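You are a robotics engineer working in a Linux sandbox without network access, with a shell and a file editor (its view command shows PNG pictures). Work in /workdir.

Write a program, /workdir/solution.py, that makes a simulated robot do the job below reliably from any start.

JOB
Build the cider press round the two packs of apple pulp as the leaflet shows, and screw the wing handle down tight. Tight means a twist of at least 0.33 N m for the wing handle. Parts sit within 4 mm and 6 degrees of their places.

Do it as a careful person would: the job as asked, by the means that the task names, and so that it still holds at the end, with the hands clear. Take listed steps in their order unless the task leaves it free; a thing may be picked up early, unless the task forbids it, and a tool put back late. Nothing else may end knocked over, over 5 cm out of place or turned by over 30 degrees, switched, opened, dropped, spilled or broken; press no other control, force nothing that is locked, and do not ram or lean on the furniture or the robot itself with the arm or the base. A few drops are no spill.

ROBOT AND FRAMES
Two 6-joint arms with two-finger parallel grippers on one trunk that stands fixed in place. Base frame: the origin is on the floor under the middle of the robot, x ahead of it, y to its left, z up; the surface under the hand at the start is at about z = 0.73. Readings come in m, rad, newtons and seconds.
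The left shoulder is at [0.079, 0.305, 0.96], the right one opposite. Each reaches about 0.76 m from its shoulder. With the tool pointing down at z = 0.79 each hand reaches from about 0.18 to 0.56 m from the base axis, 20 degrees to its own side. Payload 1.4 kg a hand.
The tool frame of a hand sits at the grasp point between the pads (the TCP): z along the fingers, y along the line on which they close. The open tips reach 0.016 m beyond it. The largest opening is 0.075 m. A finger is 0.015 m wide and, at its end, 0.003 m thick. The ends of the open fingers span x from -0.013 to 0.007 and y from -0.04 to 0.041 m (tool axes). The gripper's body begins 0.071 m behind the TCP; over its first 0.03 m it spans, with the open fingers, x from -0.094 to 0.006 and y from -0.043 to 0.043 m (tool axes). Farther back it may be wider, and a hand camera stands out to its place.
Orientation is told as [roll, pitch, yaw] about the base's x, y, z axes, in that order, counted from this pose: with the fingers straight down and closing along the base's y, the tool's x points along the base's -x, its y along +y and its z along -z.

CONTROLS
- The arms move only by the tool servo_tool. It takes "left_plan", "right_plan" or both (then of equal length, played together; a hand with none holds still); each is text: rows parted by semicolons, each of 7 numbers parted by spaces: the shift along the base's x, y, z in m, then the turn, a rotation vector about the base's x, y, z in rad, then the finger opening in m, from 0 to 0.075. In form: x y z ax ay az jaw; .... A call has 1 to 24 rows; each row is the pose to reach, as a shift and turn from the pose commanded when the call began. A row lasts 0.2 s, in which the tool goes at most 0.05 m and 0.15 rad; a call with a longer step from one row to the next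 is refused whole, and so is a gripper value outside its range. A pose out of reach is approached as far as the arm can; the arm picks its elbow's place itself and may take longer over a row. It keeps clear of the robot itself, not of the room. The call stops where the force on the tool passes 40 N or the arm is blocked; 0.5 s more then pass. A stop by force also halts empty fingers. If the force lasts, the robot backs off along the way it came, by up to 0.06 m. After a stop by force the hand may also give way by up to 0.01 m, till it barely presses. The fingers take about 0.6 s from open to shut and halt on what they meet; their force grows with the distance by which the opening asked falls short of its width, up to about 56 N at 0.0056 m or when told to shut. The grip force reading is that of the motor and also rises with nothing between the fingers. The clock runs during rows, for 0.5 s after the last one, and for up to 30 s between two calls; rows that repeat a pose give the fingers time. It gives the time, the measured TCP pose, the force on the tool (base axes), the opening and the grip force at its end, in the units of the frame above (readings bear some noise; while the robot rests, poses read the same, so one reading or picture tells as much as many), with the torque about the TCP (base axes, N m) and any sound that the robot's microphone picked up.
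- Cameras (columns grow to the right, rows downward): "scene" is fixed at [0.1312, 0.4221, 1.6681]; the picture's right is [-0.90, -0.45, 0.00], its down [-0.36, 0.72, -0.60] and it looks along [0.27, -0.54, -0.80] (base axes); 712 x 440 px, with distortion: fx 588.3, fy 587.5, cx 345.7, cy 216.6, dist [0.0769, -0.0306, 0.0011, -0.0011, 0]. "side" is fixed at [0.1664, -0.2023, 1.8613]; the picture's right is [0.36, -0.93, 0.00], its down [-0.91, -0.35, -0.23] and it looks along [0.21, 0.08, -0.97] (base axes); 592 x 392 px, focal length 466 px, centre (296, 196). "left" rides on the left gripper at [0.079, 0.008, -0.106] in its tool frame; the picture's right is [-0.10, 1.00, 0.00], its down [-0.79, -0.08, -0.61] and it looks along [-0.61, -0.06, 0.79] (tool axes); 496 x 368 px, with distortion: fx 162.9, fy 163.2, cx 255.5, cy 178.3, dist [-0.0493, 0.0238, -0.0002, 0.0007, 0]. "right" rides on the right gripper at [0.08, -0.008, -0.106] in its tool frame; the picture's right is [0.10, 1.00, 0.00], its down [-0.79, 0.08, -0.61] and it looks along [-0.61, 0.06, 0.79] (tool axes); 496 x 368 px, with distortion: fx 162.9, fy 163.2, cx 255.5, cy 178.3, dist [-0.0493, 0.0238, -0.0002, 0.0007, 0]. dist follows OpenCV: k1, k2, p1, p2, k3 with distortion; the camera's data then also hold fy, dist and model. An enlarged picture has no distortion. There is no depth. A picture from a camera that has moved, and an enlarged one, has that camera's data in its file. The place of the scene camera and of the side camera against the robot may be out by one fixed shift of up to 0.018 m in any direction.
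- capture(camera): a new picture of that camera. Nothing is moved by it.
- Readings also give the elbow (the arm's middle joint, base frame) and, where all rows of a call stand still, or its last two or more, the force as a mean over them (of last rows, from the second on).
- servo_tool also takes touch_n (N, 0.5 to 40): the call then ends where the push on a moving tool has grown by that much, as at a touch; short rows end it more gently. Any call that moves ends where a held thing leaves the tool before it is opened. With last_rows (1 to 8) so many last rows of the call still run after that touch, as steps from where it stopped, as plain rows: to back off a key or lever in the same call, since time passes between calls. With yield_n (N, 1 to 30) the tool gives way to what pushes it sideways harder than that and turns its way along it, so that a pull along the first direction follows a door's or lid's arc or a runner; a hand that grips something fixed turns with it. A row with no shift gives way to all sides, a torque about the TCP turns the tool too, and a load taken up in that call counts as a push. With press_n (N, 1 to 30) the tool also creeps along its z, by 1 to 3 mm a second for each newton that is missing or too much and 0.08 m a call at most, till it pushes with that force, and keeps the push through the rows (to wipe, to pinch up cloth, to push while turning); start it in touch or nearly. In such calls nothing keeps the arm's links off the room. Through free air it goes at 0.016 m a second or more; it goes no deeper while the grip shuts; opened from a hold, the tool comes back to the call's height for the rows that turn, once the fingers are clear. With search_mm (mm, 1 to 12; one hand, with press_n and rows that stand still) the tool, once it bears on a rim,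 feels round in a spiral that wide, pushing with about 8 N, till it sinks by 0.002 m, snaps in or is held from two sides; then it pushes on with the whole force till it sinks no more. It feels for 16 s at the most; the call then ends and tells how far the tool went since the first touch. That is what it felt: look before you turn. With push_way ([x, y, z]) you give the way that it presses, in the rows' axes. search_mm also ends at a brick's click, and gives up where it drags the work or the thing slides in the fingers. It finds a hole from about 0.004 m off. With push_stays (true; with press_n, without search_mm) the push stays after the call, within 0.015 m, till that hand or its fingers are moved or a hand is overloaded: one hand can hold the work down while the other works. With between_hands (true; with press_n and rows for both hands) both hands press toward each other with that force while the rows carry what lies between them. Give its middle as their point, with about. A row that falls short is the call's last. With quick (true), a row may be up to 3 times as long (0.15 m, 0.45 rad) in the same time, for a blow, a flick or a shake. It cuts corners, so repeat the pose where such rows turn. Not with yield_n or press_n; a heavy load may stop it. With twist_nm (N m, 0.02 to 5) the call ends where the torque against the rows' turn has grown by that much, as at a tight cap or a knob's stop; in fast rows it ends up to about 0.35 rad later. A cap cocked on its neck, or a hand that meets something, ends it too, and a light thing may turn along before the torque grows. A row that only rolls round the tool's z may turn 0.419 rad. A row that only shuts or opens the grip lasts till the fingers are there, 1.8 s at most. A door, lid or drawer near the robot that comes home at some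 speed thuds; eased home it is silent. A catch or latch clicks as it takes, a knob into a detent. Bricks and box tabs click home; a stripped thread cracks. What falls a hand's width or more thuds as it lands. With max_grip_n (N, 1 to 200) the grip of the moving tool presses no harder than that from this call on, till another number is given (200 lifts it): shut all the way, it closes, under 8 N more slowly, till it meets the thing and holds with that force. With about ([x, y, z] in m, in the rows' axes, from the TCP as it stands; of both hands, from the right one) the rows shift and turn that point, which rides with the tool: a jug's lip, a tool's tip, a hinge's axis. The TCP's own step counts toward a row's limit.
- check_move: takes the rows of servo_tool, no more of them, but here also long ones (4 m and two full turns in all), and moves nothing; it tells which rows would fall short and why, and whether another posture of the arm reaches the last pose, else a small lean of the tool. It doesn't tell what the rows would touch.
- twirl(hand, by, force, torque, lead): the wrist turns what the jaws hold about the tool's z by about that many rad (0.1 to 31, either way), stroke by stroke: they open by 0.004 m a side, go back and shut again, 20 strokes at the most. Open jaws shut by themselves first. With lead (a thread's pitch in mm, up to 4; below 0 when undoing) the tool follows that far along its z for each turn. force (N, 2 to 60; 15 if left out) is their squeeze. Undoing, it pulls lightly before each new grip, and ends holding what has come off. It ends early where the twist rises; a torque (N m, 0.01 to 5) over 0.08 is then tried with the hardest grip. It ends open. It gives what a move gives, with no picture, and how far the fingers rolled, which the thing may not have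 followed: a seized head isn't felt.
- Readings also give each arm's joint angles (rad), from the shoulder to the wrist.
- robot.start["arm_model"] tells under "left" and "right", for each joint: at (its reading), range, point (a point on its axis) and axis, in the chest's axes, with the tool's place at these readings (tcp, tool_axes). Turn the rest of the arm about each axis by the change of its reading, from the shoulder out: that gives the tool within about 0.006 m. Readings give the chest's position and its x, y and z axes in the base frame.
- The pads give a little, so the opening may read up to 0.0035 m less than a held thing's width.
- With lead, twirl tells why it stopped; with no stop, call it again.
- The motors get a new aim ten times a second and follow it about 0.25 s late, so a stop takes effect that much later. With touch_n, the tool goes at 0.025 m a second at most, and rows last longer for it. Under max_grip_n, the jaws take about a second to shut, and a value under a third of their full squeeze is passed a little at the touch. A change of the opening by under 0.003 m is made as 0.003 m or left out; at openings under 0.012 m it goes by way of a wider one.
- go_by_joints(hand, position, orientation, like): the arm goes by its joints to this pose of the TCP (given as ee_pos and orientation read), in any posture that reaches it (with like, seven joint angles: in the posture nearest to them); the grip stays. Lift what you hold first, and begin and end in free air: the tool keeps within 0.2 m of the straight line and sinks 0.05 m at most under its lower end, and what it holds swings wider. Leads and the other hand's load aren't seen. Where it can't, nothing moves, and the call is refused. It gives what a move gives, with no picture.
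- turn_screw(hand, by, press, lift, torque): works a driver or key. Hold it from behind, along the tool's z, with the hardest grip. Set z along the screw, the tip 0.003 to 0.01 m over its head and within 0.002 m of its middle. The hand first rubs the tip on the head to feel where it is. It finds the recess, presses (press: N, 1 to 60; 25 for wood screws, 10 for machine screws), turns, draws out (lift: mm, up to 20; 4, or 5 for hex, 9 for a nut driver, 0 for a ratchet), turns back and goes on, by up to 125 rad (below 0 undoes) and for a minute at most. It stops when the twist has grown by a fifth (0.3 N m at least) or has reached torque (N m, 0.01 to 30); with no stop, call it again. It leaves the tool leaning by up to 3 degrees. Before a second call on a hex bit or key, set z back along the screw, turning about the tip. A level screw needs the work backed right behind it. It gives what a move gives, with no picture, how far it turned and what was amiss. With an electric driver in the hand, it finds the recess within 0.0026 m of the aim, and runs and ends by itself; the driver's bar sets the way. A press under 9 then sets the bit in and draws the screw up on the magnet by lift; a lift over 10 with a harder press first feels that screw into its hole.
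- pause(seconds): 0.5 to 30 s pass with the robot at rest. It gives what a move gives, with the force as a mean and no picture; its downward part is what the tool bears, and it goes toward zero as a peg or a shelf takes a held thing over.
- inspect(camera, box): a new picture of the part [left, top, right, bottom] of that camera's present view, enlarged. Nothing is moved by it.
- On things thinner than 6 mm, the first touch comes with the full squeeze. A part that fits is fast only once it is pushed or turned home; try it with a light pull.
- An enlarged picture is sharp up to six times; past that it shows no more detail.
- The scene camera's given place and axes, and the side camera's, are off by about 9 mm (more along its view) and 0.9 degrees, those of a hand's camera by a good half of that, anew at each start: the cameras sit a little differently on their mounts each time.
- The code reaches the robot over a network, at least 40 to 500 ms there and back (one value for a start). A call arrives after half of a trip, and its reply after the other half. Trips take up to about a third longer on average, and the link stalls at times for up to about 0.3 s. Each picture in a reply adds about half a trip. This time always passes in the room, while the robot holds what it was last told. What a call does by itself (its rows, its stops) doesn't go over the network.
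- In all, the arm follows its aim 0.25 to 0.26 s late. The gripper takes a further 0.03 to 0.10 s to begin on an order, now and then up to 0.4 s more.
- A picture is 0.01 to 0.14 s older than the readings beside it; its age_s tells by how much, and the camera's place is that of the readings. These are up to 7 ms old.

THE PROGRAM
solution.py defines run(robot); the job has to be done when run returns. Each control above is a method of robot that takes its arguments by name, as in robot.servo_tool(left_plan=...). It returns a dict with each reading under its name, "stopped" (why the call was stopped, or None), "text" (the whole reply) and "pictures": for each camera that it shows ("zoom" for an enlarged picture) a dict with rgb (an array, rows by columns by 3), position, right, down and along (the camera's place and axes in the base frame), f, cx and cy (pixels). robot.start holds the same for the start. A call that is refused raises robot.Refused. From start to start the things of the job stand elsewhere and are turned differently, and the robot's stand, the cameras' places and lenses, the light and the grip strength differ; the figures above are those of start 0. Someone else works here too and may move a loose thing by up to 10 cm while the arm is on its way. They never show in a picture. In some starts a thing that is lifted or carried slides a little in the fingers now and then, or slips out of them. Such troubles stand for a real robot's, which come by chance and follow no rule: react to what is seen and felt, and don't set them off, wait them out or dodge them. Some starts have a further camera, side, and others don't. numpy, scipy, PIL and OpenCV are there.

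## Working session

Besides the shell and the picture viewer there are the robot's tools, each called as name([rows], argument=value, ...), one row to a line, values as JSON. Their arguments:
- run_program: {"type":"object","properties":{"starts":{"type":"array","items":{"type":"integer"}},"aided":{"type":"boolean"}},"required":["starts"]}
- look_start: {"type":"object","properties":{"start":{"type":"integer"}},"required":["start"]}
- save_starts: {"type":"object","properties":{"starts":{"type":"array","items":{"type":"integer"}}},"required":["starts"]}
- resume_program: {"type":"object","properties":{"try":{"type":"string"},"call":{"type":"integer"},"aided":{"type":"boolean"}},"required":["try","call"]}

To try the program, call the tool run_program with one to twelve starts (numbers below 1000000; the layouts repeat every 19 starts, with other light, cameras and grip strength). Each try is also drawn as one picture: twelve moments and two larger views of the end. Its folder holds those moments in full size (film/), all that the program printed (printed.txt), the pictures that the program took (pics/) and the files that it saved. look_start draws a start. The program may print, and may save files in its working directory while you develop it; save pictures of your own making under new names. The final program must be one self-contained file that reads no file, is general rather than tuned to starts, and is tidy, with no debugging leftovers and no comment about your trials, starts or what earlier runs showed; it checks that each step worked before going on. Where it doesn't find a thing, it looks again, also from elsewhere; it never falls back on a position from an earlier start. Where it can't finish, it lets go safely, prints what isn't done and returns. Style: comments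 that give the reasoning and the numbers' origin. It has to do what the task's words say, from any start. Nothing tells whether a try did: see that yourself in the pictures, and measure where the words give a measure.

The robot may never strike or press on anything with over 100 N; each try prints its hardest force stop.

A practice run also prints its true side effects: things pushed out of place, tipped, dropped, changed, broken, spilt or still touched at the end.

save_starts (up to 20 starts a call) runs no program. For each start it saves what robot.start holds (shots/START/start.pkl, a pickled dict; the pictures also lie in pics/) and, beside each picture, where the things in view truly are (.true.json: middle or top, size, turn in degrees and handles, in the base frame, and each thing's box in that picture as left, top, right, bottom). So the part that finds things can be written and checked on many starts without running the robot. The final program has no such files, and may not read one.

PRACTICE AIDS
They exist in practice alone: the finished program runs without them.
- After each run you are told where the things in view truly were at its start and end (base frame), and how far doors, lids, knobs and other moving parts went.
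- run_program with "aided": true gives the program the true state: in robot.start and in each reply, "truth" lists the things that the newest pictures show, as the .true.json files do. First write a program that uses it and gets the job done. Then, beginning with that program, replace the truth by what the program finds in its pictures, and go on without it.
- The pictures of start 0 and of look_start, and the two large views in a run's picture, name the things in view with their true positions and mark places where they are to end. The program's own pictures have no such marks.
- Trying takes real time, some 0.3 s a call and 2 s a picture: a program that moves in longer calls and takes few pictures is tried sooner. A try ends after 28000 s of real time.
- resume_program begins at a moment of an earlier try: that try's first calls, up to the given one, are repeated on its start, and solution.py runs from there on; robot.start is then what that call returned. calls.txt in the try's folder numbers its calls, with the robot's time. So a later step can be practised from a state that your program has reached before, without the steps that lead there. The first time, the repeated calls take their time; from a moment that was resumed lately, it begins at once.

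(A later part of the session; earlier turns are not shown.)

```bash
cd /workdir && cat src/m_work.py src/z_job.py
```

```text
# ------------------------------------------------------------------ handling
WEIGHTS = {"pack": 2.7, "stave": 0.4, "hoop": 1.8, "plate": 0.5, "block": 0.6, "collar": 1.1, "wing": 2.4}    # N


def support(fits):
    """The share of good ones among the fits; one that saw little of the thing counts less."""
    return np.average([0] + [fit.good for fit in fits], weights=[0.1] + [min(fit.stretches, 20) for fit in fits])


class Worker:
    """Takes, carries and seats parts."""

    def __init__(self, cell, scout):
        self.cell, self.scout, self.width, self.doubtful = cell, scout, 0.0, []

    def shows(self, thing, base, point, enough, wider=False):
        """Measure a thing against `base`; returns whether it shows where it should, or with `wider` near there."""
        if (there := support(self.cell.measure(thing, base, point, enough)) > 0.45) or not wider:
            return there
        thing.loosen(spread6(6, 8), pose(None, thing.middle))
        pts = thing.middle + 1.4 * (apply(thing.T, thing.shape.points) - thing.middle)
        with self.cell.all_views(pts, [base] * isinstance(base, Thing)) as shots:
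            return support(self.cell.reconcile(thing, shots)) > 0.55

    def make_room(self, arm, postures, pts):
        """Have the other arm out of the way of an arm's postures, with its camera on the points."""
        cell, other = self.cell, self.cell.other(arm)
        shun = [(shape, T) for shape, poses in arm.bodies(postures, np.full(len(postures), 0.075)) for T in poses]
        frames = other.stand @ links(other.hand, other.q[None])
        if (other.room(other.q[None], 0.075, shun, 0.03)[0] < 0.03 or shadow(cell, frames, pts)[0] > 0.2
                or sight(cell.cameras[other.hand], frames, pts)[0].min() == 0):
            park(cell, other, pts, shun)

    def set_fingers(self, arm, opening):
        """Change the opening, first drawing the hand away if the fingers would sweep over something."""
        if abs(arm.opening - opening) < 0.002:
            return
        sweep = np.linspace(arm.opening, opening, 4)
        for back, up in ((0, 0), (0, 0.03), (0.03, 0.03), (0, 0.06), (0.05, 0.06), (0.08, 0.1)):
            T = shifted(arm.T, [-back, 0, up])
            q, reserve = arm.solve(T)
            if reserve > 0.02 and arm.room(np.tile(q, (4, 1)), sweep, self.cell.obstacles(arm), 0.006).min() >= 0.006:
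                if up:
                    travel(self.cell, arm, T)
                break
        arm.fingers(opening)

    def holds(self, arm):
        # The pads give by up to 3.5 mm, and packs are lumpy.
        return max(self.width - 0.008, 0.3 * self.width) < arm.opening < self.width + 0.005

    def grasp(self, call):
        """Close the fingers on a part."""
        arm, thing, grip = call.arm, call.station.thing, call.grip
        thing.relabel(call.turn)
        self.set_fingers(arm, call.opening)
        travel(self.cell, arm, shifted(thing.T @ grip, call.off))
        for share, within in ((0.45, 0.002), (0, 0.0012)):
            thing.loosen(spread6([1.5, 1.5, 0.3], [0.3, 0.3, 1.5]), pose(None, thing.middle))
            if not self.shows(thing, arm, grip[:3, 3], within):
                raise Trouble(f"the {thing.name} is not where it was")
            arm.settle(shifted(thing.T @ grip, share * call.off), within)
        self.width = call.width
        arm.fingers(0)
        if not self.holds(arm):
            arm.fingers(call.opening)
            arm.line(shifted(arm.T, call.off))
            raise Trouble(f"the fingers have missed the {thing.name}")

    def take(self, call):
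        cell, arm, thing, grip = self.cell, call.arm, call.station.thing, call.grip
        self.grasp(call)
        # Closing, the pads have centred the part and turned it flat against them, unless they meet it aslant.
        thing.attach(arm)
        thing.loosen(spread6([1, 4, 1], [4, 2, 4]), arm.T)
        A, rough, aslant = adjoint(inv(grip)), 1 + 1000 * thing.kind.rough, np.abs(grip[:3, 1]).max() < 0.99
        firm = 1 / spread6([4, 0.4 * rough, 4], np.array([0.6 * rough, 6, 0.6 * rough]) + 4 * aslant) ** 2
        cell.belief.fuse(thing, arm, inv(grip), A.T @ np.diag(firm) @ A)
        arm.held, arm.load = thing, (WEIGHTS[thing.name], apply(thing.local, thing.shape.middle))
        arm.line(shifted(arm.T, call.station.lift), 0.008)

    def in_hand(self, call, base, enough):
        """Measure the held part against `base`; returns the call as it suits the way the part now sits."""
        arm, thing = call.arm, call.arm.held
        # It may have slid between the pads, or turned about the line on which they close.
        thing.loosen(spread6([1.5, 0.1, 1.5], [0.3, 2, 0.3]), arm.T)
        if not (self.holds(arm) and self.shows(thing, base, thing.shape.middle * [1, 1, 0], enough, wider=True)):
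            raise Trouble(f"the {thing.name} is not in the fingers as it was")
        shift, turn = gap(inv(thing.local), call.grip)
        if norm(shift) > 0.003 or norm(turn) > 3 * DEG:
            call = call.station.as_held(arm)
        if call is None:
            raise Trouble(f"the {thing.name} has shifted too far in the fingers")
        return call

    def carry(self, call):
        """Bring the held part over its place."""
        call = self.in_hand(call, call.arm, 0.002)
        travel(self.cell, call.arm, call.tool(call.station.lift))
        return self.in_hand(call, call.station.base, 0.001)

    def hover(self, call, height, within):
        """Hold the part just at `height` over its place."""
        arm, T = call.arm, call.tool(height * UP)
        if norm(gap(arm.T, T)[1]) > 0.25:
            # It has shifted in the fingers, and the hand must come from another side.
            travel(self.cell, arm, call.tool(call.station.lift))
            self.shows(arm.held, call.station.base, arm.held.shape.middle, 0.001)
        arm.settle(call.tool(height * UP), within, apply(arm.held.local, arm.held.shape.middle * [1, 1, 0]))

    def lower(self, call, height, steer):
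        """Lower the held part to `height` over its place; returns if it got there.

        If it catches, it is pushed and shaken a little, and `steer`, the aim's offset, is changed against its error.
        """
        arm, foot, push = call.arm, call.arm.held.shape.middle * [1, 1, 0], 0.0
        for k, radius in enumerate((0, 0, 0.0015, 0.003, 0)):
            if call.height() < height + 0.002:
                break
            # The joints' friction holds the hand back by some millimetres, so it is then asked to go deeper.
            depth = height - 0.003 * k
            if k > 1 or (k and call.height() > height + 0.005):
                # A lower aim alone would bend the wrist and cock the part, so the push is put in as a force.
                depth, push = call.height() - 0.002, 1.5 * k
                if 0 < call.station.entry < call.height() + 0.002:
                    # It stands on the rim, where it slides only under a light push.
                    push = 1.0
                    steer[:2] -= np.clip((apply(arm.held.T, foot) - apply(call.T, foot))[:2] / 2, -0.0015, 0.0015)
            aim = arm.aim_for(call.tool(steer + depth * UP), -push * UP, apply(arm.held.local, foot))
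            circle = [shifted(aim, radius * rz(a)[:, 0]) for a in np.arange(9) * math.pi / 4] if radius else []
            arm.move([*circle, aim], 0.004)
        there = call.height() < height + 0.002
        if push:
            arm.move([arm.aim_for(call.tool(steer + call.height() * UP))], 0.008)
        return there

    def put(self, call, careful=True):
        """Set the held part down in its place, and let go; with care, only as long as it shows in the fingers."""
        arm, thing, seat, base = call.arm, call.arm.held, call.station.seat, call.station.base
        entry, steer = max(call.station.entry, call.drop), np.zeros(3)
        for _ in range(4):
            self.hover(call, entry + 0.006, 0.0012)
            with contextlib.suppress(*[Trouble] * (not careful)):
                call = self.in_hand(call, base, 0.0005 if call.station.entry else 0.0015)
            self.hover(call, entry + 0.004, 0.0007)
            arm.trim -= arm.stale_trim()
            if all(self.lower(call, height - 0.001, steer) for height in (max(entry - 0.006, call.drop), call.drop)):
                if seat and seat.name == "wing":
                    self.start_thread(call)
                return self.let_go(call)
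            arm.line(call.tool((entry + 0.008) * UP), 0.008)
            # What it caught on stands loose, and may have been pushed.
            base.loosen(spread6([2, 2, 0], [0, 0, 0.5]))
            steer *= 0.5
        raise Trouble(f"the {thing.name} won't go home")

    def start_thread(self, call):
        """Press the held wing handle on the spindle, and turn it by up to a quarter so that the thread takes."""
        arm, hub = call.arm, apply(call.arm.held.local, [0, 0, 0])
        stroke = screwed(arm.T, self.cell.pan.T[:3, 3], np.arange(0, 91, 5) * DEG)
        q, reserve = arm.solve(stroke)
        free = (reserve > STRETCH) & (arm.room(q, call.opening, self.cell.obstacles(arm), 0.004) > 0.002)
        stroke = stroke[:1 + np.cumprod(free[1:]).sum()]
        for tools in (stroke[:1], stroke):
            arm.move([arm.aim_for(T, -5 * UP, hub) for T in tools], 0.012)
        arm.move([arm.aim_for(arm.T)], 0.004)
        call.off = stroke[-1, :3, :3] @ stroke[0, :3, :3].T @ call.off

    def let_go(self, call):
        arm, thing = call.arm, call.arm.held
        # Relieved of the weight, the arm would spring up.
        before = arm.aim_for(arm.T)
        arm.load = 0.0, np.zeros(3)
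        arm.move([arm.aim_for(arm.T) @ inv(before) @ arm.aim], 0.008)
        fall, base = call.height(), call.station.base
        arm.release()
        thing.local = shifted(thing.T, -fall * UP)
        thing.loosen(spread6(1.5, 1.5))
        # It now lies level on what is under it; a camera alone can't tell its height from its distance as well.
        A, level = adjoint(inv(pose(None, thing.middle)) @ thing.T), 1 / spread6([np.inf, np.inf, 0.6], [1, 1, np.inf]) ** 2
        self.cell.belief.fuse(thing, base, inv(base.T) @ call.T @ pose(rz(yaw_of(inv(call.T) @ thing.T))), A.T @ np.diag(level) @ A)
        arm.fingers(call.opening)
        arm.retrim()
        arm.line(shifted(arm.T, call.off), 0.01)

    def misfit(self, thing, seat):
        """How far a part is from a seat, as a share of the 4 mm and 6 degrees that the job allows."""
        place = self.cell.pan.T @ seat.local
        if seat.name in ("collar", "wing"):
            turn = tilt_of(thing.T)
        else:
            turn = min(norm(gap(place @ T, thing.T)[1]) for T in thing.kind.turns)
        return max(norm(thing.middle - apply(place, thing.shape.middle)) / 0.004, turn / (6 * DEG))

    def lift_clear(self, arm):
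        """Draw the held part straight up, if it is still between others, in a slot or on the spindle."""
        thing = arm.held
        if room([(thing.shape, thing.T[None])], self.cell.obstacles(arm), 0.004)[0] < 0.004:
            with contextlib.suppress(Trouble):
                arm.line(shifted(arm.T, lift_of(self.cell, thing, thing.T)), 0.008)

    def set_down(self, arm):
        """Get rid of the held part at a free place: upright if the grip allows, else just as it is held."""
        cell, thing = self.cell, arm.held
        for up, drops in ((None, (0.001, 0.005)), (thing.T[2, :3], (0.002, 0.01, 0.025))):
            calls = [station.as_held(arm) for station in rests(cell, thing, cell.obstacles(), up, drops)]
            for call in sorted(filter(None, calls), key=lambda call: call.cost)[:3]:
                with contextlib.suppress(Trouble):
                    if arm.held and self.holds(arm):
                        travel(cell, arm, call.tool(call.station.lift))
                        self.put(call, careful=False)
            if not (arm.held and self.holds(arm)):
                return
        # With no way to a free place, it is left on whatever is right below.
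        q, reserve = arm.solve(tools := shifted(arm.T, np.outer(np.arange(0, -0.3, -0.003), UP)))
        free = (reserve > 0.02) & (arm.room(q, arm.opening, cell.obstacles(arm), 0.002, (thing.shape, thing.local)) > 0.001)
        with contextlib.suppress(Trouble):
            arm.line(tools[np.cumprod(free[1:]).sum()], 0.008)
        arm.fingers(arm.opening + 0.012)

    def withdraw(self, arm):
        """Raise the hand over all that may stand on the table."""
        up = max(0.04, TABLE_Z + 0.16 - arm.T[2, 3])
        for back in (0, 0.04, 0.08, 0.12, -0.04):
            with contextlib.suppress(Trouble):
                return travel(self.cell, arm, shifted(arm.T, [-back, 0, up]))

    def whereabouts(self, thing):
        """Look at a part that has been let go, and search for it if it isn't there; returns the part."""
        cell = self.cell
        # The pan and the boards stand loose, and may have been nudged.
        for base in (cell.pan, *cell.boards()):
            base.loosen(spread6([0.3, 0.3, 0], [0, 0, 0.15]))
        return thing if self.shows(thing, cell.pan, thing.shape.middle, 0.0007, wider=True) else find_again(self.scout, thing)

    def recover(self, arm, thing):
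        """After a mishap, empty the hand and draw it away."""
        if arm.held and self.holds(arm):
            self.lift_clear(arm)
            self.set_down(arm)
        slipped = arm.held and arm.opening < self.width and not self.holds(arm)
        arm.release()
        if slipped:
            self.cell.forget(thing)
        self.withdraw(arm)

    def move_on(self, first, second):
        """Take a part from one call to the other; returns the part, wherever it has got to."""
        arm, thing, ends, places = first.arm, first.station.thing, [first.postures(), second.postures()], [first.T, second.T]
        try:
            self.make_room(arm, np.vstack([*ends, np.linspace(ends[0][1], ends[1][1], 6)]), apply(second.T, thing.shape.corners))
            self.take(first)
            self.put(self.carry(second))
        except Trouble:
            thing.kind.mistrust(first.grip)
            self.recover(arm, thing)
            return find_again(self.scout, thing, places)
        return self.whereabouts(thing)

    def stand_up(self, pack):
        """Give a pack on its flat side the next of the pushes that stand it up; returns it."""
        cell = self.cell
        way, arm, R = best_righting(cell, pack)
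        tools, board = way.tools(R), way.board
        try:
            self.make_room(arm, arm.solve(tools)[0], apply(pack.T, pack.shape.corners))
            self.set_fingers(arm, 0)
            travel(cell, arm, shifted(tools[0], 0.03 * UP))
            if not self.shows(pack, arm, way.spot, 0.002) or norm(pack.middle - apply(way.course[0], pack.shape.middle)) > 0.004:
                return pack
            arm.settle(tools[0], 0.002)
            pack.reset(None, way.poses[-1], spread6(3, 3))
            way.push(arm, R)
            arm.line(tools[-1], 0.008)
        except Trouble:
            pack.loosen(spread6(3, 3))
        self.withdraw(arm)
        # The board is loose, and may have slid a little with all that stands on it.
        for thing in cell.things:
            if thing not in (pack, board) and (np.abs(apply(inv(board.T), thing.middle)) < board.shape.high)[:2].all():
                thing.attach(board)
        board.loosen(spread6([3, 3, 0], [0, 0, 1]))
        cell.measure(board, cell.pan, board.shape.middle, 0.002)
        return pack

    def fill(self, seat):
        """Bring a part to a seat, by as many legs and tries as it takes; returns the part."""
        cell, part, misfit, near_misses = self.cell, None, np.inf, 0
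        for _ in range(16):
            loose = sorted((t for t in cell.things if t.name == seat.name and not t.fitted), key=lambda t: t is not part)
            if leg := plan(cell, loose, seat, part):
                part = self.move_on(*leg)
            elif misfit > 2 and (flat := [t for t in loose if on_flat_side(t)]):
                part = self.whereabouts(self.stand_up(flat[0]))
            else:
                break
            misfit = self.misfit(part, seat)
            near_misses += misfit < 2
            # The cameras may be out by a fifth of what is allowed, but each new try is a risk, too.
            if misfit < 0.75 + 0.05 * near_misses or near_misses > 3:
                break
        if misfit > 2:
            raise Trouble(f"no {seat.name} could be brought to its place")
        if misfit > 1:
            self.doubtful.append(seat.name)
        part.fitted = True
        part.attach(cell.pan)
        return part


# ------------------------------------------------------------------- the job
def stand_clear(worker):
    """Set down whatever a hand still holds, and take both hands away from the press."""
    cell = worker.cell
    for arm in cell.arms.values():
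        with contextlib.suppress(Trouble, cell.robot.Refused):
            if arm.held and worker.holds(arm):
                worker.set_down(arm)
            arm.release()
            if cell.pan:
                park(cell, arm, patch(cell.pan.T[:3, 3], 0.1, 0.1, 0.2))


def run(robot):
    cell = Cell(robot)
    worker = Worker(cell, Scout(cell))
    steps = leaflet_steps()
    try:
        worker.scout.set_out()
        while steps:
            seats = stave_order(cell, steps[0]) if steps[0][0].name == "stave" else steps[0]
            for seat in seats:
                part = worker.fill(seat)
            if part.name == "wing":
                Handle(worker, part).screw_down()
            del steps[0]
        print("The press is built and the wing handle is tight.")
    except (Trouble, robot.Refused) as trouble:
        print(f"Stopped, as {trouble}. Not done: " + ", ".join(seats[0].name for seats in steps))
    if worker.doubtful:
        print("Not quite in place: " + ", ".join(worker.doubtful))
    stand_clear(worker)
```

```bash
cd /workdir && cat src/g_arm.py src/k_hunt.py
```

```text
# ---------------------------------------------------------------------- arms
class Trouble(Exception):
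    """A step did not go as planned."""


def room(bodies, obstacles, cap=0.012):
    """For each pose of the moving bodies, the least gap to the obstacles, up to `cap`."""
    boxes = np.array([apply(T, shape.corners) for shape, T in obstacles])
    # The robot itself stops an arm that comes within about 15 mm of the other.
    berths = np.array([0.015 * (shape in MARGINS) for shape, _ in obstacles])
    gaps = np.full(len(bodies[0][1]), cap)
    for shape, poses in bodies:
        extra, box = MARGINS.get(shape, 0.0) + berths, apply(poses, shape.corners)
        lows, highs = boxes.min(1) - cap - extra[:, None], boxes.max(1) + cap + extra[:, None]
        near = ((box.min(1)[:, None] < highs) & (box.max(1)[:, None] > lows)).all(2)
        for k in np.nonzero(near.any(0))[0]:
            rows = np.nonzero(near[:, k] & (gaps > 0))[0]
            if len(rows):
                gaps[rows] = np.minimum(gaps[rows], clearance(shape, poses[rows], *obstacles[k], cap + extra[k]) - extra[k])
    return gaps


class Arm:
    """One arm: where its tool truly is, and moves to true poses.

    The true joint angles are the read ones plus fixed offsets (the task gives 2
    to 6 degrees at the tool) plus a sag in proportion to the weight's lever about
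    each joint; the swivel, which no weight bears on, lags by its backlash instead.
    The whole arm also stands a little shifted and tilted. What is left
    is play, a twist of the tool that fades as it moves. The read angles in turn
    trail the aim as springs do, and by their friction.
    """

    PLAY = spread6(0.9, 0.17)
    GIVE = 1 / np.array([80, 80, 80, 11, 10, 10])    # rad per N m, from how far the joints trail under a known weight
    FRICTION = np.array([2, 5.5, 3.3, 2.5, 3.1, 2.4]) / 1000    # rad, half of what a joint's lag changes by as it turns back
    HAND_WEIGHT, HAND_CENTRE, BACKLASH = 9.0, np.array([-0.028, 0, -0.1]), 0.002

    def __init__(self, robot, belief, hand):
        self.robot, self.belief, self.hand = robot, belief, hand
        # Offsets, sags, play and stand; means and spreads are from fitting this model to pictures of the pan.
        self.errors = np.r_[np.zeros(6), self.BACKLASH, 0.03, 0.01, 0.05, 0.11, 0.1, np.zeros(12)]
        offsets, sags = [0.012, 0.015, 0.015, 0.065, 0.04, 0.04], [0.0006, 0.015, 0.025, 0.04, 0.04, 0.07]
        self.trim, self.swivel = np.zeros(6), 0.0
        self.slot = belief.enrol(self, np.r_[offsets, sags, self.PLAY, spread6(4, [0.3, 0.7, 0.05])])
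        self.foot = pose(None, [SWIVEL_X, SIDE[hand] * SWIVEL_Y, SHOULDER_Z])
        self.reading = self.held = None
        self.load = 0.0, np.zeros(3)    # the weight that the tool bears, and its centre
        self.read(robot.start)
        self.aim, self.jaw = self.reading, 0.075
        # At the start the TCP is only millimetres off its reading, so the shift all but cancels the offsets there.
        mix = np.eye(24)
        mix[18:21, :6] = -(adjoint(pose(None, -self.T[:3, 3])) @ joint_twists(hand, self.q))[:3]
        belief.cov[self.slot, self.slot] = mix @ belief.cov[self.slot, self.slot] @ mix.T

    def read(self, reply, aims=()):
        self.posture = list(reply[self.hand + "_joint angles"])
        self.angles = joints_of(self.hand, self.posture)
        turn = Rotation.from_euler("xyz", reply[self.hand + "_orientation"]).as_matrix()
        # The pose and the joint angles are read with separate noise, so their mean is better than either.
        reading = blend(pose(turn @ TOOL_DOWN, reply[self.hand + "_ee_pos"]), fk(self.hand, self.angles), 0.4)
        self.opening = reply[self.hand + "_finger_gap"]
        self.force, self.torque = (np.array(reply[self.hand + key]) for key in ("_wrist_force", "_wrist_torque"))
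        if self.reading is not None:
            shift, turn = gap(self.reading, reading)
            keep = math.exp(-norm(shift) / 0.08 - norm(turn) / 0.4 - 0.06 * (norm(shift) > 0.00025))
            play, cov = slice(self.slot.start + 12, self.slot.start + 18), self.belief.cov
            self.errors[12:18] *= keep
            cov[play] *= keep
            cov[:, play] *= keep
            cov[play, play] += np.diag(self.PLAY ** 2) * (1 - keep ** 2)
        self.reading = reading
        self.swing(ik(self.hand, np.array([*aims, reading]))[0][:, 0])
        self.levers = self.levers_at(self.angles)
        self.residue = inv(fk(self.hand, self.angles)) @ reading
        self.correct(0)

    def swing(self, angles):
        """Follow the swivel's outer side through the motor's angles; it only moves once the backlash is taken up."""
        for angle in [*angles[np.abs(angles - angles[-1]) > 0.015], angles[-1]]:
            self.swivel = np.clip(self.swivel, angle - self.BACKLASH, angle + self.BACKLASH)
        self.slack = (self.swivel - angles[-1]) / self.BACKLASH

    def torques(self, q, force, point, twist=np.zeros(3)):
        """The joint torques with which `point` (tool frame) exerts a force and a twist (base axes)."""
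        return joint_twists(self.hand, q).T @ np.r_[force, np.cross(apply(fk(self.hand, q), point), force) + twist]

    def levers_at(self, q):
        weight, centre = self.load
        levers = self.torques(q, -UP, self.HAND_CENTRE) + self.torques(q, -UP * weight / self.HAND_WEIGHT, centre)
        return np.r_[self.slack, levers[1:]]

    def correct(self, errors):
        self.errors = self.errors + errors
        self.q = self.angles + self.errors[:6] + self.errors[6:12] * self.levers
        self.stand = nudged(self.foot, self.errors[18:]) @ inv(self.foot)
        self.T = nudged(self.tool_at(self.q) @ self.residue, self.errors[12:18])

    def jacobian(self):
        J, twists = np.zeros((6, len(self.belief.cov))), adjoint(self.stand) @ joint_twists(self.hand, self.q)
        J[:, self.slot] = np.c_[twists, twists * self.levers, adjoint(self.T), adjoint(self.stand @ self.foot)]
        return J

    def tool_at(self, q):
        return self.stand @ fk(self.hand, q)

    def solve(self, T):
        """The true joint angles for true tool poses, and their reserve."""
        return ik(self.hand, inv(self.stand) @ T, self.q - self.angles)

    def bodies(self, q=None, opening=None, tool=None):
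        """Shapes and poses of the fingers, palm, camera and limbs, now or at other joint angles."""
        frames = self.stand @ links(self.hand, self.q if q is None else q)
        if tool is None:
            tool = self.T if q is None else frames[..., 6, :, :]
        return (hand_bodies(tool, self.opening if opening is None else opening)
                + [(shape, frames[..., joint, :, :]) for joint, shape in LIMBS])

    def room(self, q, opening, obstacles, cap, load=None):
        """For each posture, the least gap to the obstacles and to the arm's own root; `load` is a shape and its grip."""
        bodies = self.bodies(q, np.broadcast_to(opening, len(q)))
        carried = [(load[0], bodies[2][1] @ load[1])] if load else []
        gaps = room(bodies + carried, obstacles, cap)
        for shape, poses in bodies[:4] + carried:
            for own in ((SHOULDER, self.stand @ links(self.hand, q)[:, 0]), bodies[4]):
                gaps = np.minimum(gaps, clearance(shape, poses, *own, cap))
        return gaps

    def command(self, q):
        """The joint aims that, but for friction, hold the load at the true angles q."""
        read = q - self.errors[:6] - self.errors[6:12] * self.levers_at(q - (self.q - self.angles))
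        return read + self.GIVE * self.torques(q, UP * self.load[0], self.load[1])

    def aim_for(self, T, force=np.zeros(3), point=np.zeros(3), twist=np.zeros(3)):
        """The aim that has the tool at the true pose T, pushing with `force` at `point` and twisting."""
        q = self.solve(T)[0]
        return fk(self.hand, self.command(q) + self.trim + self.GIVE * self.torques(q, force, point, twist))

    def retrim(self):
        """In free air, put down to friction whatever the tool now trails its aim."""
        self.trim = np.clip(ik(self.hand, self.aim)[0] - self.command(self.solve(self.T)[0]), -0.04, 0.04)

    def stale_trim(self):
        """The share of the trim that the last move's friction left, and that goes once the joints turn again."""
        return 0.65 * np.clip(self.trim, -2 * self.FRICTION, 2 * self.FRICTION)

    def run(self, aims):
        """Command a row for each of `aims`; returns why it stopped, or None."""
        for k in range(0, len(aims), 24):
            rows = [np.r_[np.concatenate(gap(self.aim, T)), self.jaw] for T in aims[k:k + 24]]
            plan = "; ".join(" ".join(f"{value:.5f}" for value in row) for row in rows)
            reply = self.robot.servo_tool(**{self.hand + "_plan": plan})
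            self.read(reply, [] if reply["stopped"] else aims[k:k + 24])
            stopped = reply["stopped"] or ("out of reach" if f"{self.hand} hand out of reach" in reply["text"] else None)
            if stopped:
                self.anchor()
                return stopped
            self.aim = aims[k:k + 24][-1]
        return None

    def anchor(self):
        """Command the pose that the tool has: rows count from the commanded pose, which a stop leaves unknown."""
        self.aim, self.trim = self.reading, np.zeros(6)
        turn = Rotation.from_matrix(self.aim[:3, :3] @ TOOL_DOWN.T).as_euler("xyz")
        with contextlib.suppress(self.robot.Refused):
            self.read(self.robot.go_by_joints(hand=self.hand, position=self.aim[:3, 3].tolist(),
                                              orientation=turn.tolist(), like=self.posture))

    def paced(self, aims, pace):
        """Rows from the present aim through `aims`, of at most `pace` m and 4 rad a metre of it, easing in and out."""
        aims = [self.aim, *aims]
        steps = [max(norm(d) / pace, norm(w) / min(0.14, 4 * pace + 0.02), 1e-6)
                 for d, w in map(gap, aims, aims[1:])]
        marks = np.r_[0, np.cumsum(steps)]
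        n = math.ceil(marks[-1] + (1.0 if marks[-1] > 1 else 0))
        speed = np.ones(n)
        speed[[0, -1]] = 0.5 if n > 2 else 1
        rows = []
        for mark in np.cumsum(speed) / speed.sum() * marks[-1]:
            k = min(np.searchsorted(marks, mark) - 1, len(steps) - 1)
            rows.append(blend(aims[k], aims[k + 1], (mark - marks[k]) / steps[k]))
        return rows

    def move(self, aims, pace):
        # The wrist still creeps for some tenths of a second, which would spoil the next picture.
        stopped = self.run(self.paced(aims, pace) + [aims[-1]] * 2)
        if stopped:
            raise Trouble(f"the {self.hand} arm was stopped: {stopped}")

    def follow(self, path, haste):
        """Go through true joint angles in free air; the less the haste, the less it cuts corners."""
        self.trim = np.zeros(6)
        self.move([fk(self.hand, self.command(q)) for q in path], haste * (0.03 if self.held else 0.042))

    def line(self, T, pace=0.015):
        """Go straight to the true pose T."""
        shift, turn = gap(self.T, T)
        n, steps = 1 + int(norm(shift) / 0.03 + norm(turn) / 0.2), self.solve(T)[0] - self.q
        # A joint that turns lags the way it now goes.
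        self.trim += (1 - np.exp(-np.abs(steps) / 0.01)) * (self.FRICTION * np.sign(steps) - self.stale_trim())
        self.move([self.aim_for(blend(self.T, T, (k + 1) / n)) for k in range(n)], pace)

    def settle(self, T, within=0.0012, point=np.zeros(3)):
        """Go straight to T in free air, and on till `point` (tool frame) is `within` of its place."""
        # The joints stick and slip, so after four tries it makes do with less.
        for enough in [within] * 4 + [max(within, 0.002)] * 2 + [0.004]:
            self.retrim()
            if norm(apply(self.T, point) - apply(T, point)) < enough and norm(gap(self.T, T)[1]) < 8 * enough:
                break
            self.line(T)
        if norm(apply(self.T, point) - apply(T, point)) > 0.005:
            raise Trouble(f"something holds the {self.hand} hand back")

    def fingers(self, opening):
        self.jaw = min(0.075, max(0.0, opening))
        self.run([self.aim] * 2)

    def release(self):
        """Count the hand as empty."""
        if self.held:
            self.held.attach(None)
        self.held, self.load = None, (0.0, np.zeros(3))




# ------------------------------------------------- finding a part gone astray
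def crests(colour):
    """The thin lines along which the colour changes most, as cosine and sine of twice their normal's angle; faint ones count less."""
    gx, gy = (cv2.Sobel(colour, cv2.CV_32F, *d, scale=1 / 8) for d in ((1, 0), (0, 1)))
    xx, xy, yy = (cv2.GaussianBlur((a * b).sum(2), (0, 0), 0.5) for a, b in ((gx, gx), (gx, gy), (gy, gy)))
    power, angle = np.hypot(xx - yy, 2 * xy), np.arctan2(2 * xy, xx - yy)
    px, across = np.float32(level_grid((0, 0), power.shape, 1)[..., ::-1]), np.dstack([np.cos(angle / 2), np.sin(angle / 2)])
    before, after = (cv2.remap(power, px + s * across, None, cv2.INTER_LINEAR, borderMode=cv2.BORDER_REPLICATE) for s in (-1, 1))
    strength = (power > before) * (power >= after) * power / (power + 0.035 ** 2 + 0.5 * cv2.GaussianBlur(power, (0, 0), 3))
    return np.dstack([np.cos(angle), np.sin(angle)]) * strength[..., None]


def overhang(shape, T, obstacles):
    """How far (up to 30 mm) a part's middle lies outside the points at which it touches something."""
    own, touching = apply(T, shape.points), []
    for other, place in obstacles:
        theirs = apply(place, other.points)
        touching += [own[other.distance(apply(inv(place), own)) < 0.004], theirs[shape.distance(apply(inv(T), theirs)) < 0.004]]
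    compass = np.array([rz(a * DEG)[0] for a in range(0, 360, 20)]).T
    return -((np.vstack(touching) - apply(T, shape.middle)) @ compass).max(0, initial=-0.03).min()


class Hunt:
    """Searches enlarged shots for a part in any attitude, in a block of space round a spot on the table.

    It goes by the edges that the known things leave unexplained: first for short straight
    sticks on which the shots agree, then for the part with one of its edges on such a stick.
    """

    STEP, REACH = 0.003, 0.19
    # Each round: the edges' blur (pixels), how many samples of them are scored, how many poses are kept, and their scatter (m).
    ROUNDS = ((3, 32, 3500, 0.003), (3, 48, 2000, 0.003), (2, 64, 1200, 0.002), (2, 64, 700, 0.0015),
              (1.2, 96, 400, 0.001), (1.2, 96, 300, 0.001), (1.2, 96, 250, 0))

    def __init__(self, cell, shots, spot):
        self.cell, self.shots, self.rng = cell, shots, np.random.default_rng(len(shots))
        self.images = [self.unexplained(shot) for shot in shots]
        self.low = spot - [self.REACH, self.REACH, 0.01]
        steps = [np.arange(0, size, self.STEP) for size in (2 * self.REACH, 2 * self.REACH, 0.26)]
        self.grid = self.low + np.stack(np.meshgrid(*steps, indexing="ij"), -1)
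        # How far each point of the grid is from anything known, up to 50 mm.
        self.room = np.full(self.grid.shape[:3], 0.05)
        for shape, T in cell.obstacles():
            local = apply(inv(T), self.grid)
            close = ((local > shape.low - 0.05) & (local < shape.high + 0.05)).all(3)
            self.room[close] = np.minimum(self.room[close], shape.distance(local[close]))

    def unexplained(self, shot):
        """For each blur, an image of a shot's crests less those of the known things, and of how deep these things lie."""
        cell, view, leaflet = self.cell, shot.view, self.cell.kinds["leaflet"].shape
        pixels = level_grid((0, 0), (view.height, view.width), 1)[..., ::-1]
        rays = view.rays(pixels[1::3, 1::3])
        lengths = np.linalg.norm(rays, axis=1)
        # The leaflet is full of edges, so nothing is sought before it.
        depth = np.min([np.where((d := shape.depth(inv(T)[:3, 3], rays / lengths[:, None] @ T[:3, :3])) < 9, d * (shape is not leaflet), 9)
                        for shape, T in cell.screens(shot)], 0)
        depth = np.float32(depth / lengths).reshape(pixels[1::3, 1::3].shape[:2])
        depth = cv2.resize(depth, (view.width, view.height), interpolation=cv2.INTER_NEAREST)
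        known = []
        for thing in cell.things:
            X = inv(shot.T) @ thing.T
            known.append(np.hstack(Outline(view, thing.shape, X, cell.screens(shot, thing), 2000).place(X)[:2]))
        px, normals = np.hsplit(np.vstack(known), 2)
        away, k = cKDTree(px).query(pixels, distance_upper_bound=6)
        field, close = crests(view.colour), np.isfinite(away)
        px, (nx, ny) = px[k[close]], normals[k[close]].T
        alike = (field[close] * np.c_[nx * nx - ny * ny, 2 * nx * ny]).sum(1) / (np.linalg.norm(field[close], axis=1) + 1e-6)
        aside = ((pixels[close] - px) * np.c_[nx, ny]).sum(1)
        field[close] *= (1 - np.exp(-(aside / 2.5) ** 4) * np.clip(alike, 0, 1) ** 2)[:, None]
        # Taking off the surroundings' mean leaves little of wood grain, which runs one way all over.
        sharp = {b: cv2.GaussianBlur(field, (0, 0), b) - 0.7 * cv2.GaussianBlur(field, (0, 0), 3 + 2 * b) for b, *_ in self.ROUNDS}
        return {blur: np.dstack([2.5 * blur * image, depth]) for blur, image in sharp.items()}

    def score(self, edges, poses, blur, slack, loose=False):
        """How well edge samples show at each pose, less a fine for reaching into things or, unless `loose`, floating."""
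        edges, total, count = np.float32(edges), 0, 0
        for shot, images in zip(self.shots, self.images):
            X = np.float32(inv(shot.T) @ poses)
            eyes, (fx, fy), (cx, cy) = inv(X)[:, :3, 3], np.float32(shot.view.focal), np.float32(shot.view.centre - 0.5)
            facing = np.maximum(*(eyes @ n.T - (edges[:, :3] * n).sum(1) for n in (edges[:, 6:9], edges[:, 9:12]))) > 0
            pts, tangents = ((X[:, :3, :3].reshape(-1, 3) @ edges[:, k:k + 3].T).reshape(len(X), 3, -1) for k in (0, 3))
            (x, y, z), (dx, dy, dz) = np.moveaxis(pts + X[:, :3, 3:], 1, 0), np.moveaxis(tangents, 1, 0)
            found = cv2.remap(images[blur], x / z * fx + cx, y / z * fy + cy, cv2.INTER_NEAREST)
            seen, tx, ty = facing & (z < found[..., 2] + 0.003), dx - x / z * dz, dy - y / z * dz
            total += (seen * (found[..., 0] * (ty * ty - tx * tx) - 2 * found[..., 1] * tx * ty) / (tx * tx + ty * ty + 0.1)).sum(1)
            count += seen.sum(1)
        at = np.clip(np.round((apply(poses, edges[:, :3]) - self.low) / self.STEP).astype(int), 0, np.array(self.room.shape) - 1)
        gaps = self.room[at[..., 0], at[..., 1], at[..., 2]].min(1)
        fine = 30 * np.maximum(-slack - gaps, 0) + 10 * np.maximum(gaps - slack - 0.001, 0) * (not loose)
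        return total / (count + 0.25 * len(edges) * len(self.shots)) - fine

    def climb(self, edges, poses, slack, loose=False):
        """Keep the best of the poses and scatter more round them, round after round; returns poses and scores, the best first."""
        size = np.sqrt((edges[:, :3] ** 2).mean(0)) + 0.002
        for blur, samples, keep, scatter in self.ROUNDS:
            few = edges[np.unique(np.linspace(0, len(edges) - 1, samples).astype(int))]
            batches = np.array_split(poses, len(poses) // 2000 + 1)
            scores = np.concatenate([self.score(few, batch, blur, slack + scatter, loose) for batch in batches])
            best = np.argsort(-scores)[:20 * keep]
            # Of the poses that fill the same space, only the best is kept.
            R = poses[best, :3, :3]
            space = np.c_[poses[best, :3, 3], (R * size @ R.transpose(0, 2, 1)).reshape(-1, 9), R @ edges[:, :3].mean(0)]
            best = best[np.sort(np.unique(np.round(space / 0.012), axis=0, return_index=True)[1])[:keep]]
            poses, scores = poses[best], scores[best]
            if scatter:
                draws = scatter * self.rng.normal(size=(15 * len(poses), 6)) * (self.rng.random((15 * len(poses), 6)) < 0.6)
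                moves = shifted(np.eye(4), draws[:, :3] * np.sqrt(size / size.mean()))
                moves[:, :3, :3] = Rotation.from_rotvec(draws[:, 3:] / np.sqrt(size @ size - size ** 2 + 0.01 ** 2)).as_matrix()
                poses = np.vstack([poses, np.repeat(poses, 15, 0) @ moves])
        return poses, scores

    def frames(self, x, z):
        """Rotations with the given x axes, and with their z axes as near to `z` as may be."""
        y = np.cross(z + 0.01 * self.rng.normal(size=x.shape), x)
        R = np.stack([x, y, np.cross(x, y)], -1)
        return R / np.linalg.norm(R, axis=1, keepdims=True)

    def search(self, name, count):
        """The `count` most promising poses of a part that differ from each other."""
        rng, shape, free = self.rng, self.cell.kinds[name].shape, self.grid[(self.room > 0.003) & (self.room < 0.05)]
        stick = np.array([[x, 0, 0, 1, 0, 0, 0, 1, 0, 0, -1, 0] for x in np.linspace(-1, 1, 8) * min(0.018, 0.3 * shape.radius)])
        sticks = shifted(np.eye(4), rng.choice(free, 600000))
        sticks[:, :3, :3] = self.frames(rng.normal(size=(len(sticks), 3)) * [1, 1, 0.6], UP)
        sticks, scores = self.climb(stick, sticks, -0.004, loose=True)
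        edges = shape.edges[shape.edges[:, 14] == 0, :12] - np.r_[shape.middle, np.zeros(9)]
        poses = rng.choice(sticks, 200000, p=scores ** 2 / (scores @ scores))
        on, along = rng.choice(edges, len(poses)), poses[:, :3, 0] * rng.choice([-1, 1], (len(poses), 1))
        # Most parts come to lie with one of their axes up, and many of them level.
        ups = np.where(rng.random((len(poses), 1)) < 0.5, rng.choice(np.r_[np.eye(3), -np.eye(3)], len(poses)), rng.normal(size=along.shape))
        along[:, 2] *= (np.abs(along[:, 2]) > 0.25) | (rng.random(len(poses)) < 0.5)
        poses[:, :3, :3] = self.frames(along, UP) @ self.frames(on[:, 3:6], ups).transpose(0, 2, 1)
        poses[:, :3, 3] -= (poses[:, :3, :3] @ on[:, :3, None])[..., 0]
        if name == "stave":
            # In a groove, standing or on edge, little of it shows between the others.
            places = [[x, y, BOARD] for x in GROOVES for y in np.arange(-0.09, 0.09, 0.002)]
            grooved = [self.cell.rack().T @ shifted(resting(shape, up), places) @ pose(None, shape.middle) for up in (UP, (0, 1, 0))]
            poses = np.vstack([poses, *grooved])
        found = []
        for T in self.climb(edges, poses, 0.002)[0] @ pose(None, -shape.middle):
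            if len(found) < count and all(shape.distance(apply(inv(other) @ T, shape.points)).max() > 0.008 for other in found):
                found.append(T)
        return found

    def rate(self, scout, name, T, spot):
        """Fit a part near the pose T; returns its rating and its pose. The real thing rates 0.7 to 1.3, phantoms under 0.6."""
        with self.cell.belief.trial():
            thing, quality = scout.examine(name, T, self.shots)
            self.cell.things.remove(thing)
            shape, T, away = thing.shape, thing.T, norm((thing.middle - spot)[:2])
            shown = self.score(shape.edges[shape.edges[:, 14] == 0], T[None], 1.2, 0.004)[0]
            # The centre of weight may lie 8 mm off the middle, and a part seldom ends over 0.15 m from where it was.
            return quality + 2 * shown - 7 * max(overhang(shape, T, self.cell.obstacles()) - 0.008, 0) - 0.08 * (away / 0.15) ** 2, T

    def best(self, scout, name, guesses, spot):
        """The rating and the pose of the best match for a part that was at `spot`; the poses `guesses` are the likeliest."""
        shape = self.cell.kinds[name].shape
        tries = [self.rate(scout, name, T, spot) for T in self.search(name, 8)]
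        T = max(tries, key=lambda one: one[0])[1]
        axis = T[:3, 2] if abs(T[2, 2]) > 0.5 else UP
        tries += [self.rate(scout, name, turned(T, a * DEG * axis, apply(T, shape.middle)), spot) for a in LOOKALIKES.get(name, ())]
        tries += [(rating + 0.05, T) for rating, T in (self.rate(scout, name, T, apply(T, shape.middle)) for T in guesses)]
        return max(tries, key=lambda one: one[0])


def find_again(scout, thing, guesses=()):
    """Search for a part that may not be where it was, and for those that it has upset; returns the part."""
    cell, spot = scout.cell, np.r_[thing.middle[:2], TABLE_Z]
    missing, found, shots, aim = [(thing.name, [thing.T, *guesses], spot)], [], [], spot
    cell.forget(thing)
    for attempt, enough in enumerate((0.85, 0.75, 0.7, 0.66, 0.62)):
        arm, half = cell.arms["left" if aim[1] > 0 else "right"], 0.15 if aim is spot else 0.08
        if attempt == 2 and abs(aim[1]) < 0.2:
            arm = cell.other(arm)
        pts = patch(aim, half, half, 0.12)
        # The part may be anywhere within 10 cm and more, so the hands keep over that ground.
        with cell.keeping_over(patch(spot, 0.14, 0.14, 0.12)):
            with contextlib.suppress(Trouble):
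                park(cell, cell.other(arm), pts)
            fresh = scout.views(arm, pts, 3)
        for shot, mark in itertools.product(fresh, [cell.pan, *cell.boards()]):
            cell.track(shot, mark)
        shots += fresh
        for other in [t for t in cell.things if t.name in WEIGHTS and not t.fitted and not attempt]:
            if norm((other.middle - spot)[:2]) < 0.17 and (fits := cell.reconcile(other, fresh)) and support(fits) < 0.4:
                missing.append((other.name, [other.T], np.r_[other.middle[:2], TABLE_Z]))
                cell.forget(other)
        while missing:
            name, guesses, place = missing[0]
            rating, T = Hunt(cell, shots[-10:], place).best(scout, name, guesses, place)
            if rating < enough:
                # Next a closer look at the best match, and a wide one, by turns.
                aim = spot if attempt % 2 else np.r_[apply(T, cell.kinds[name].shape.middle)[:2], TABLE_Z]
                break
            found.append(scout.examine(name, T, shots)[0])
            del missing[0]
        else:
            break
    for shot in shots:
        cell.belief.retire(shot)
    if missing:
        found += scout.find([name for name, *_ in missing])
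    return next(t for t in found if t.name == thing.name)
```

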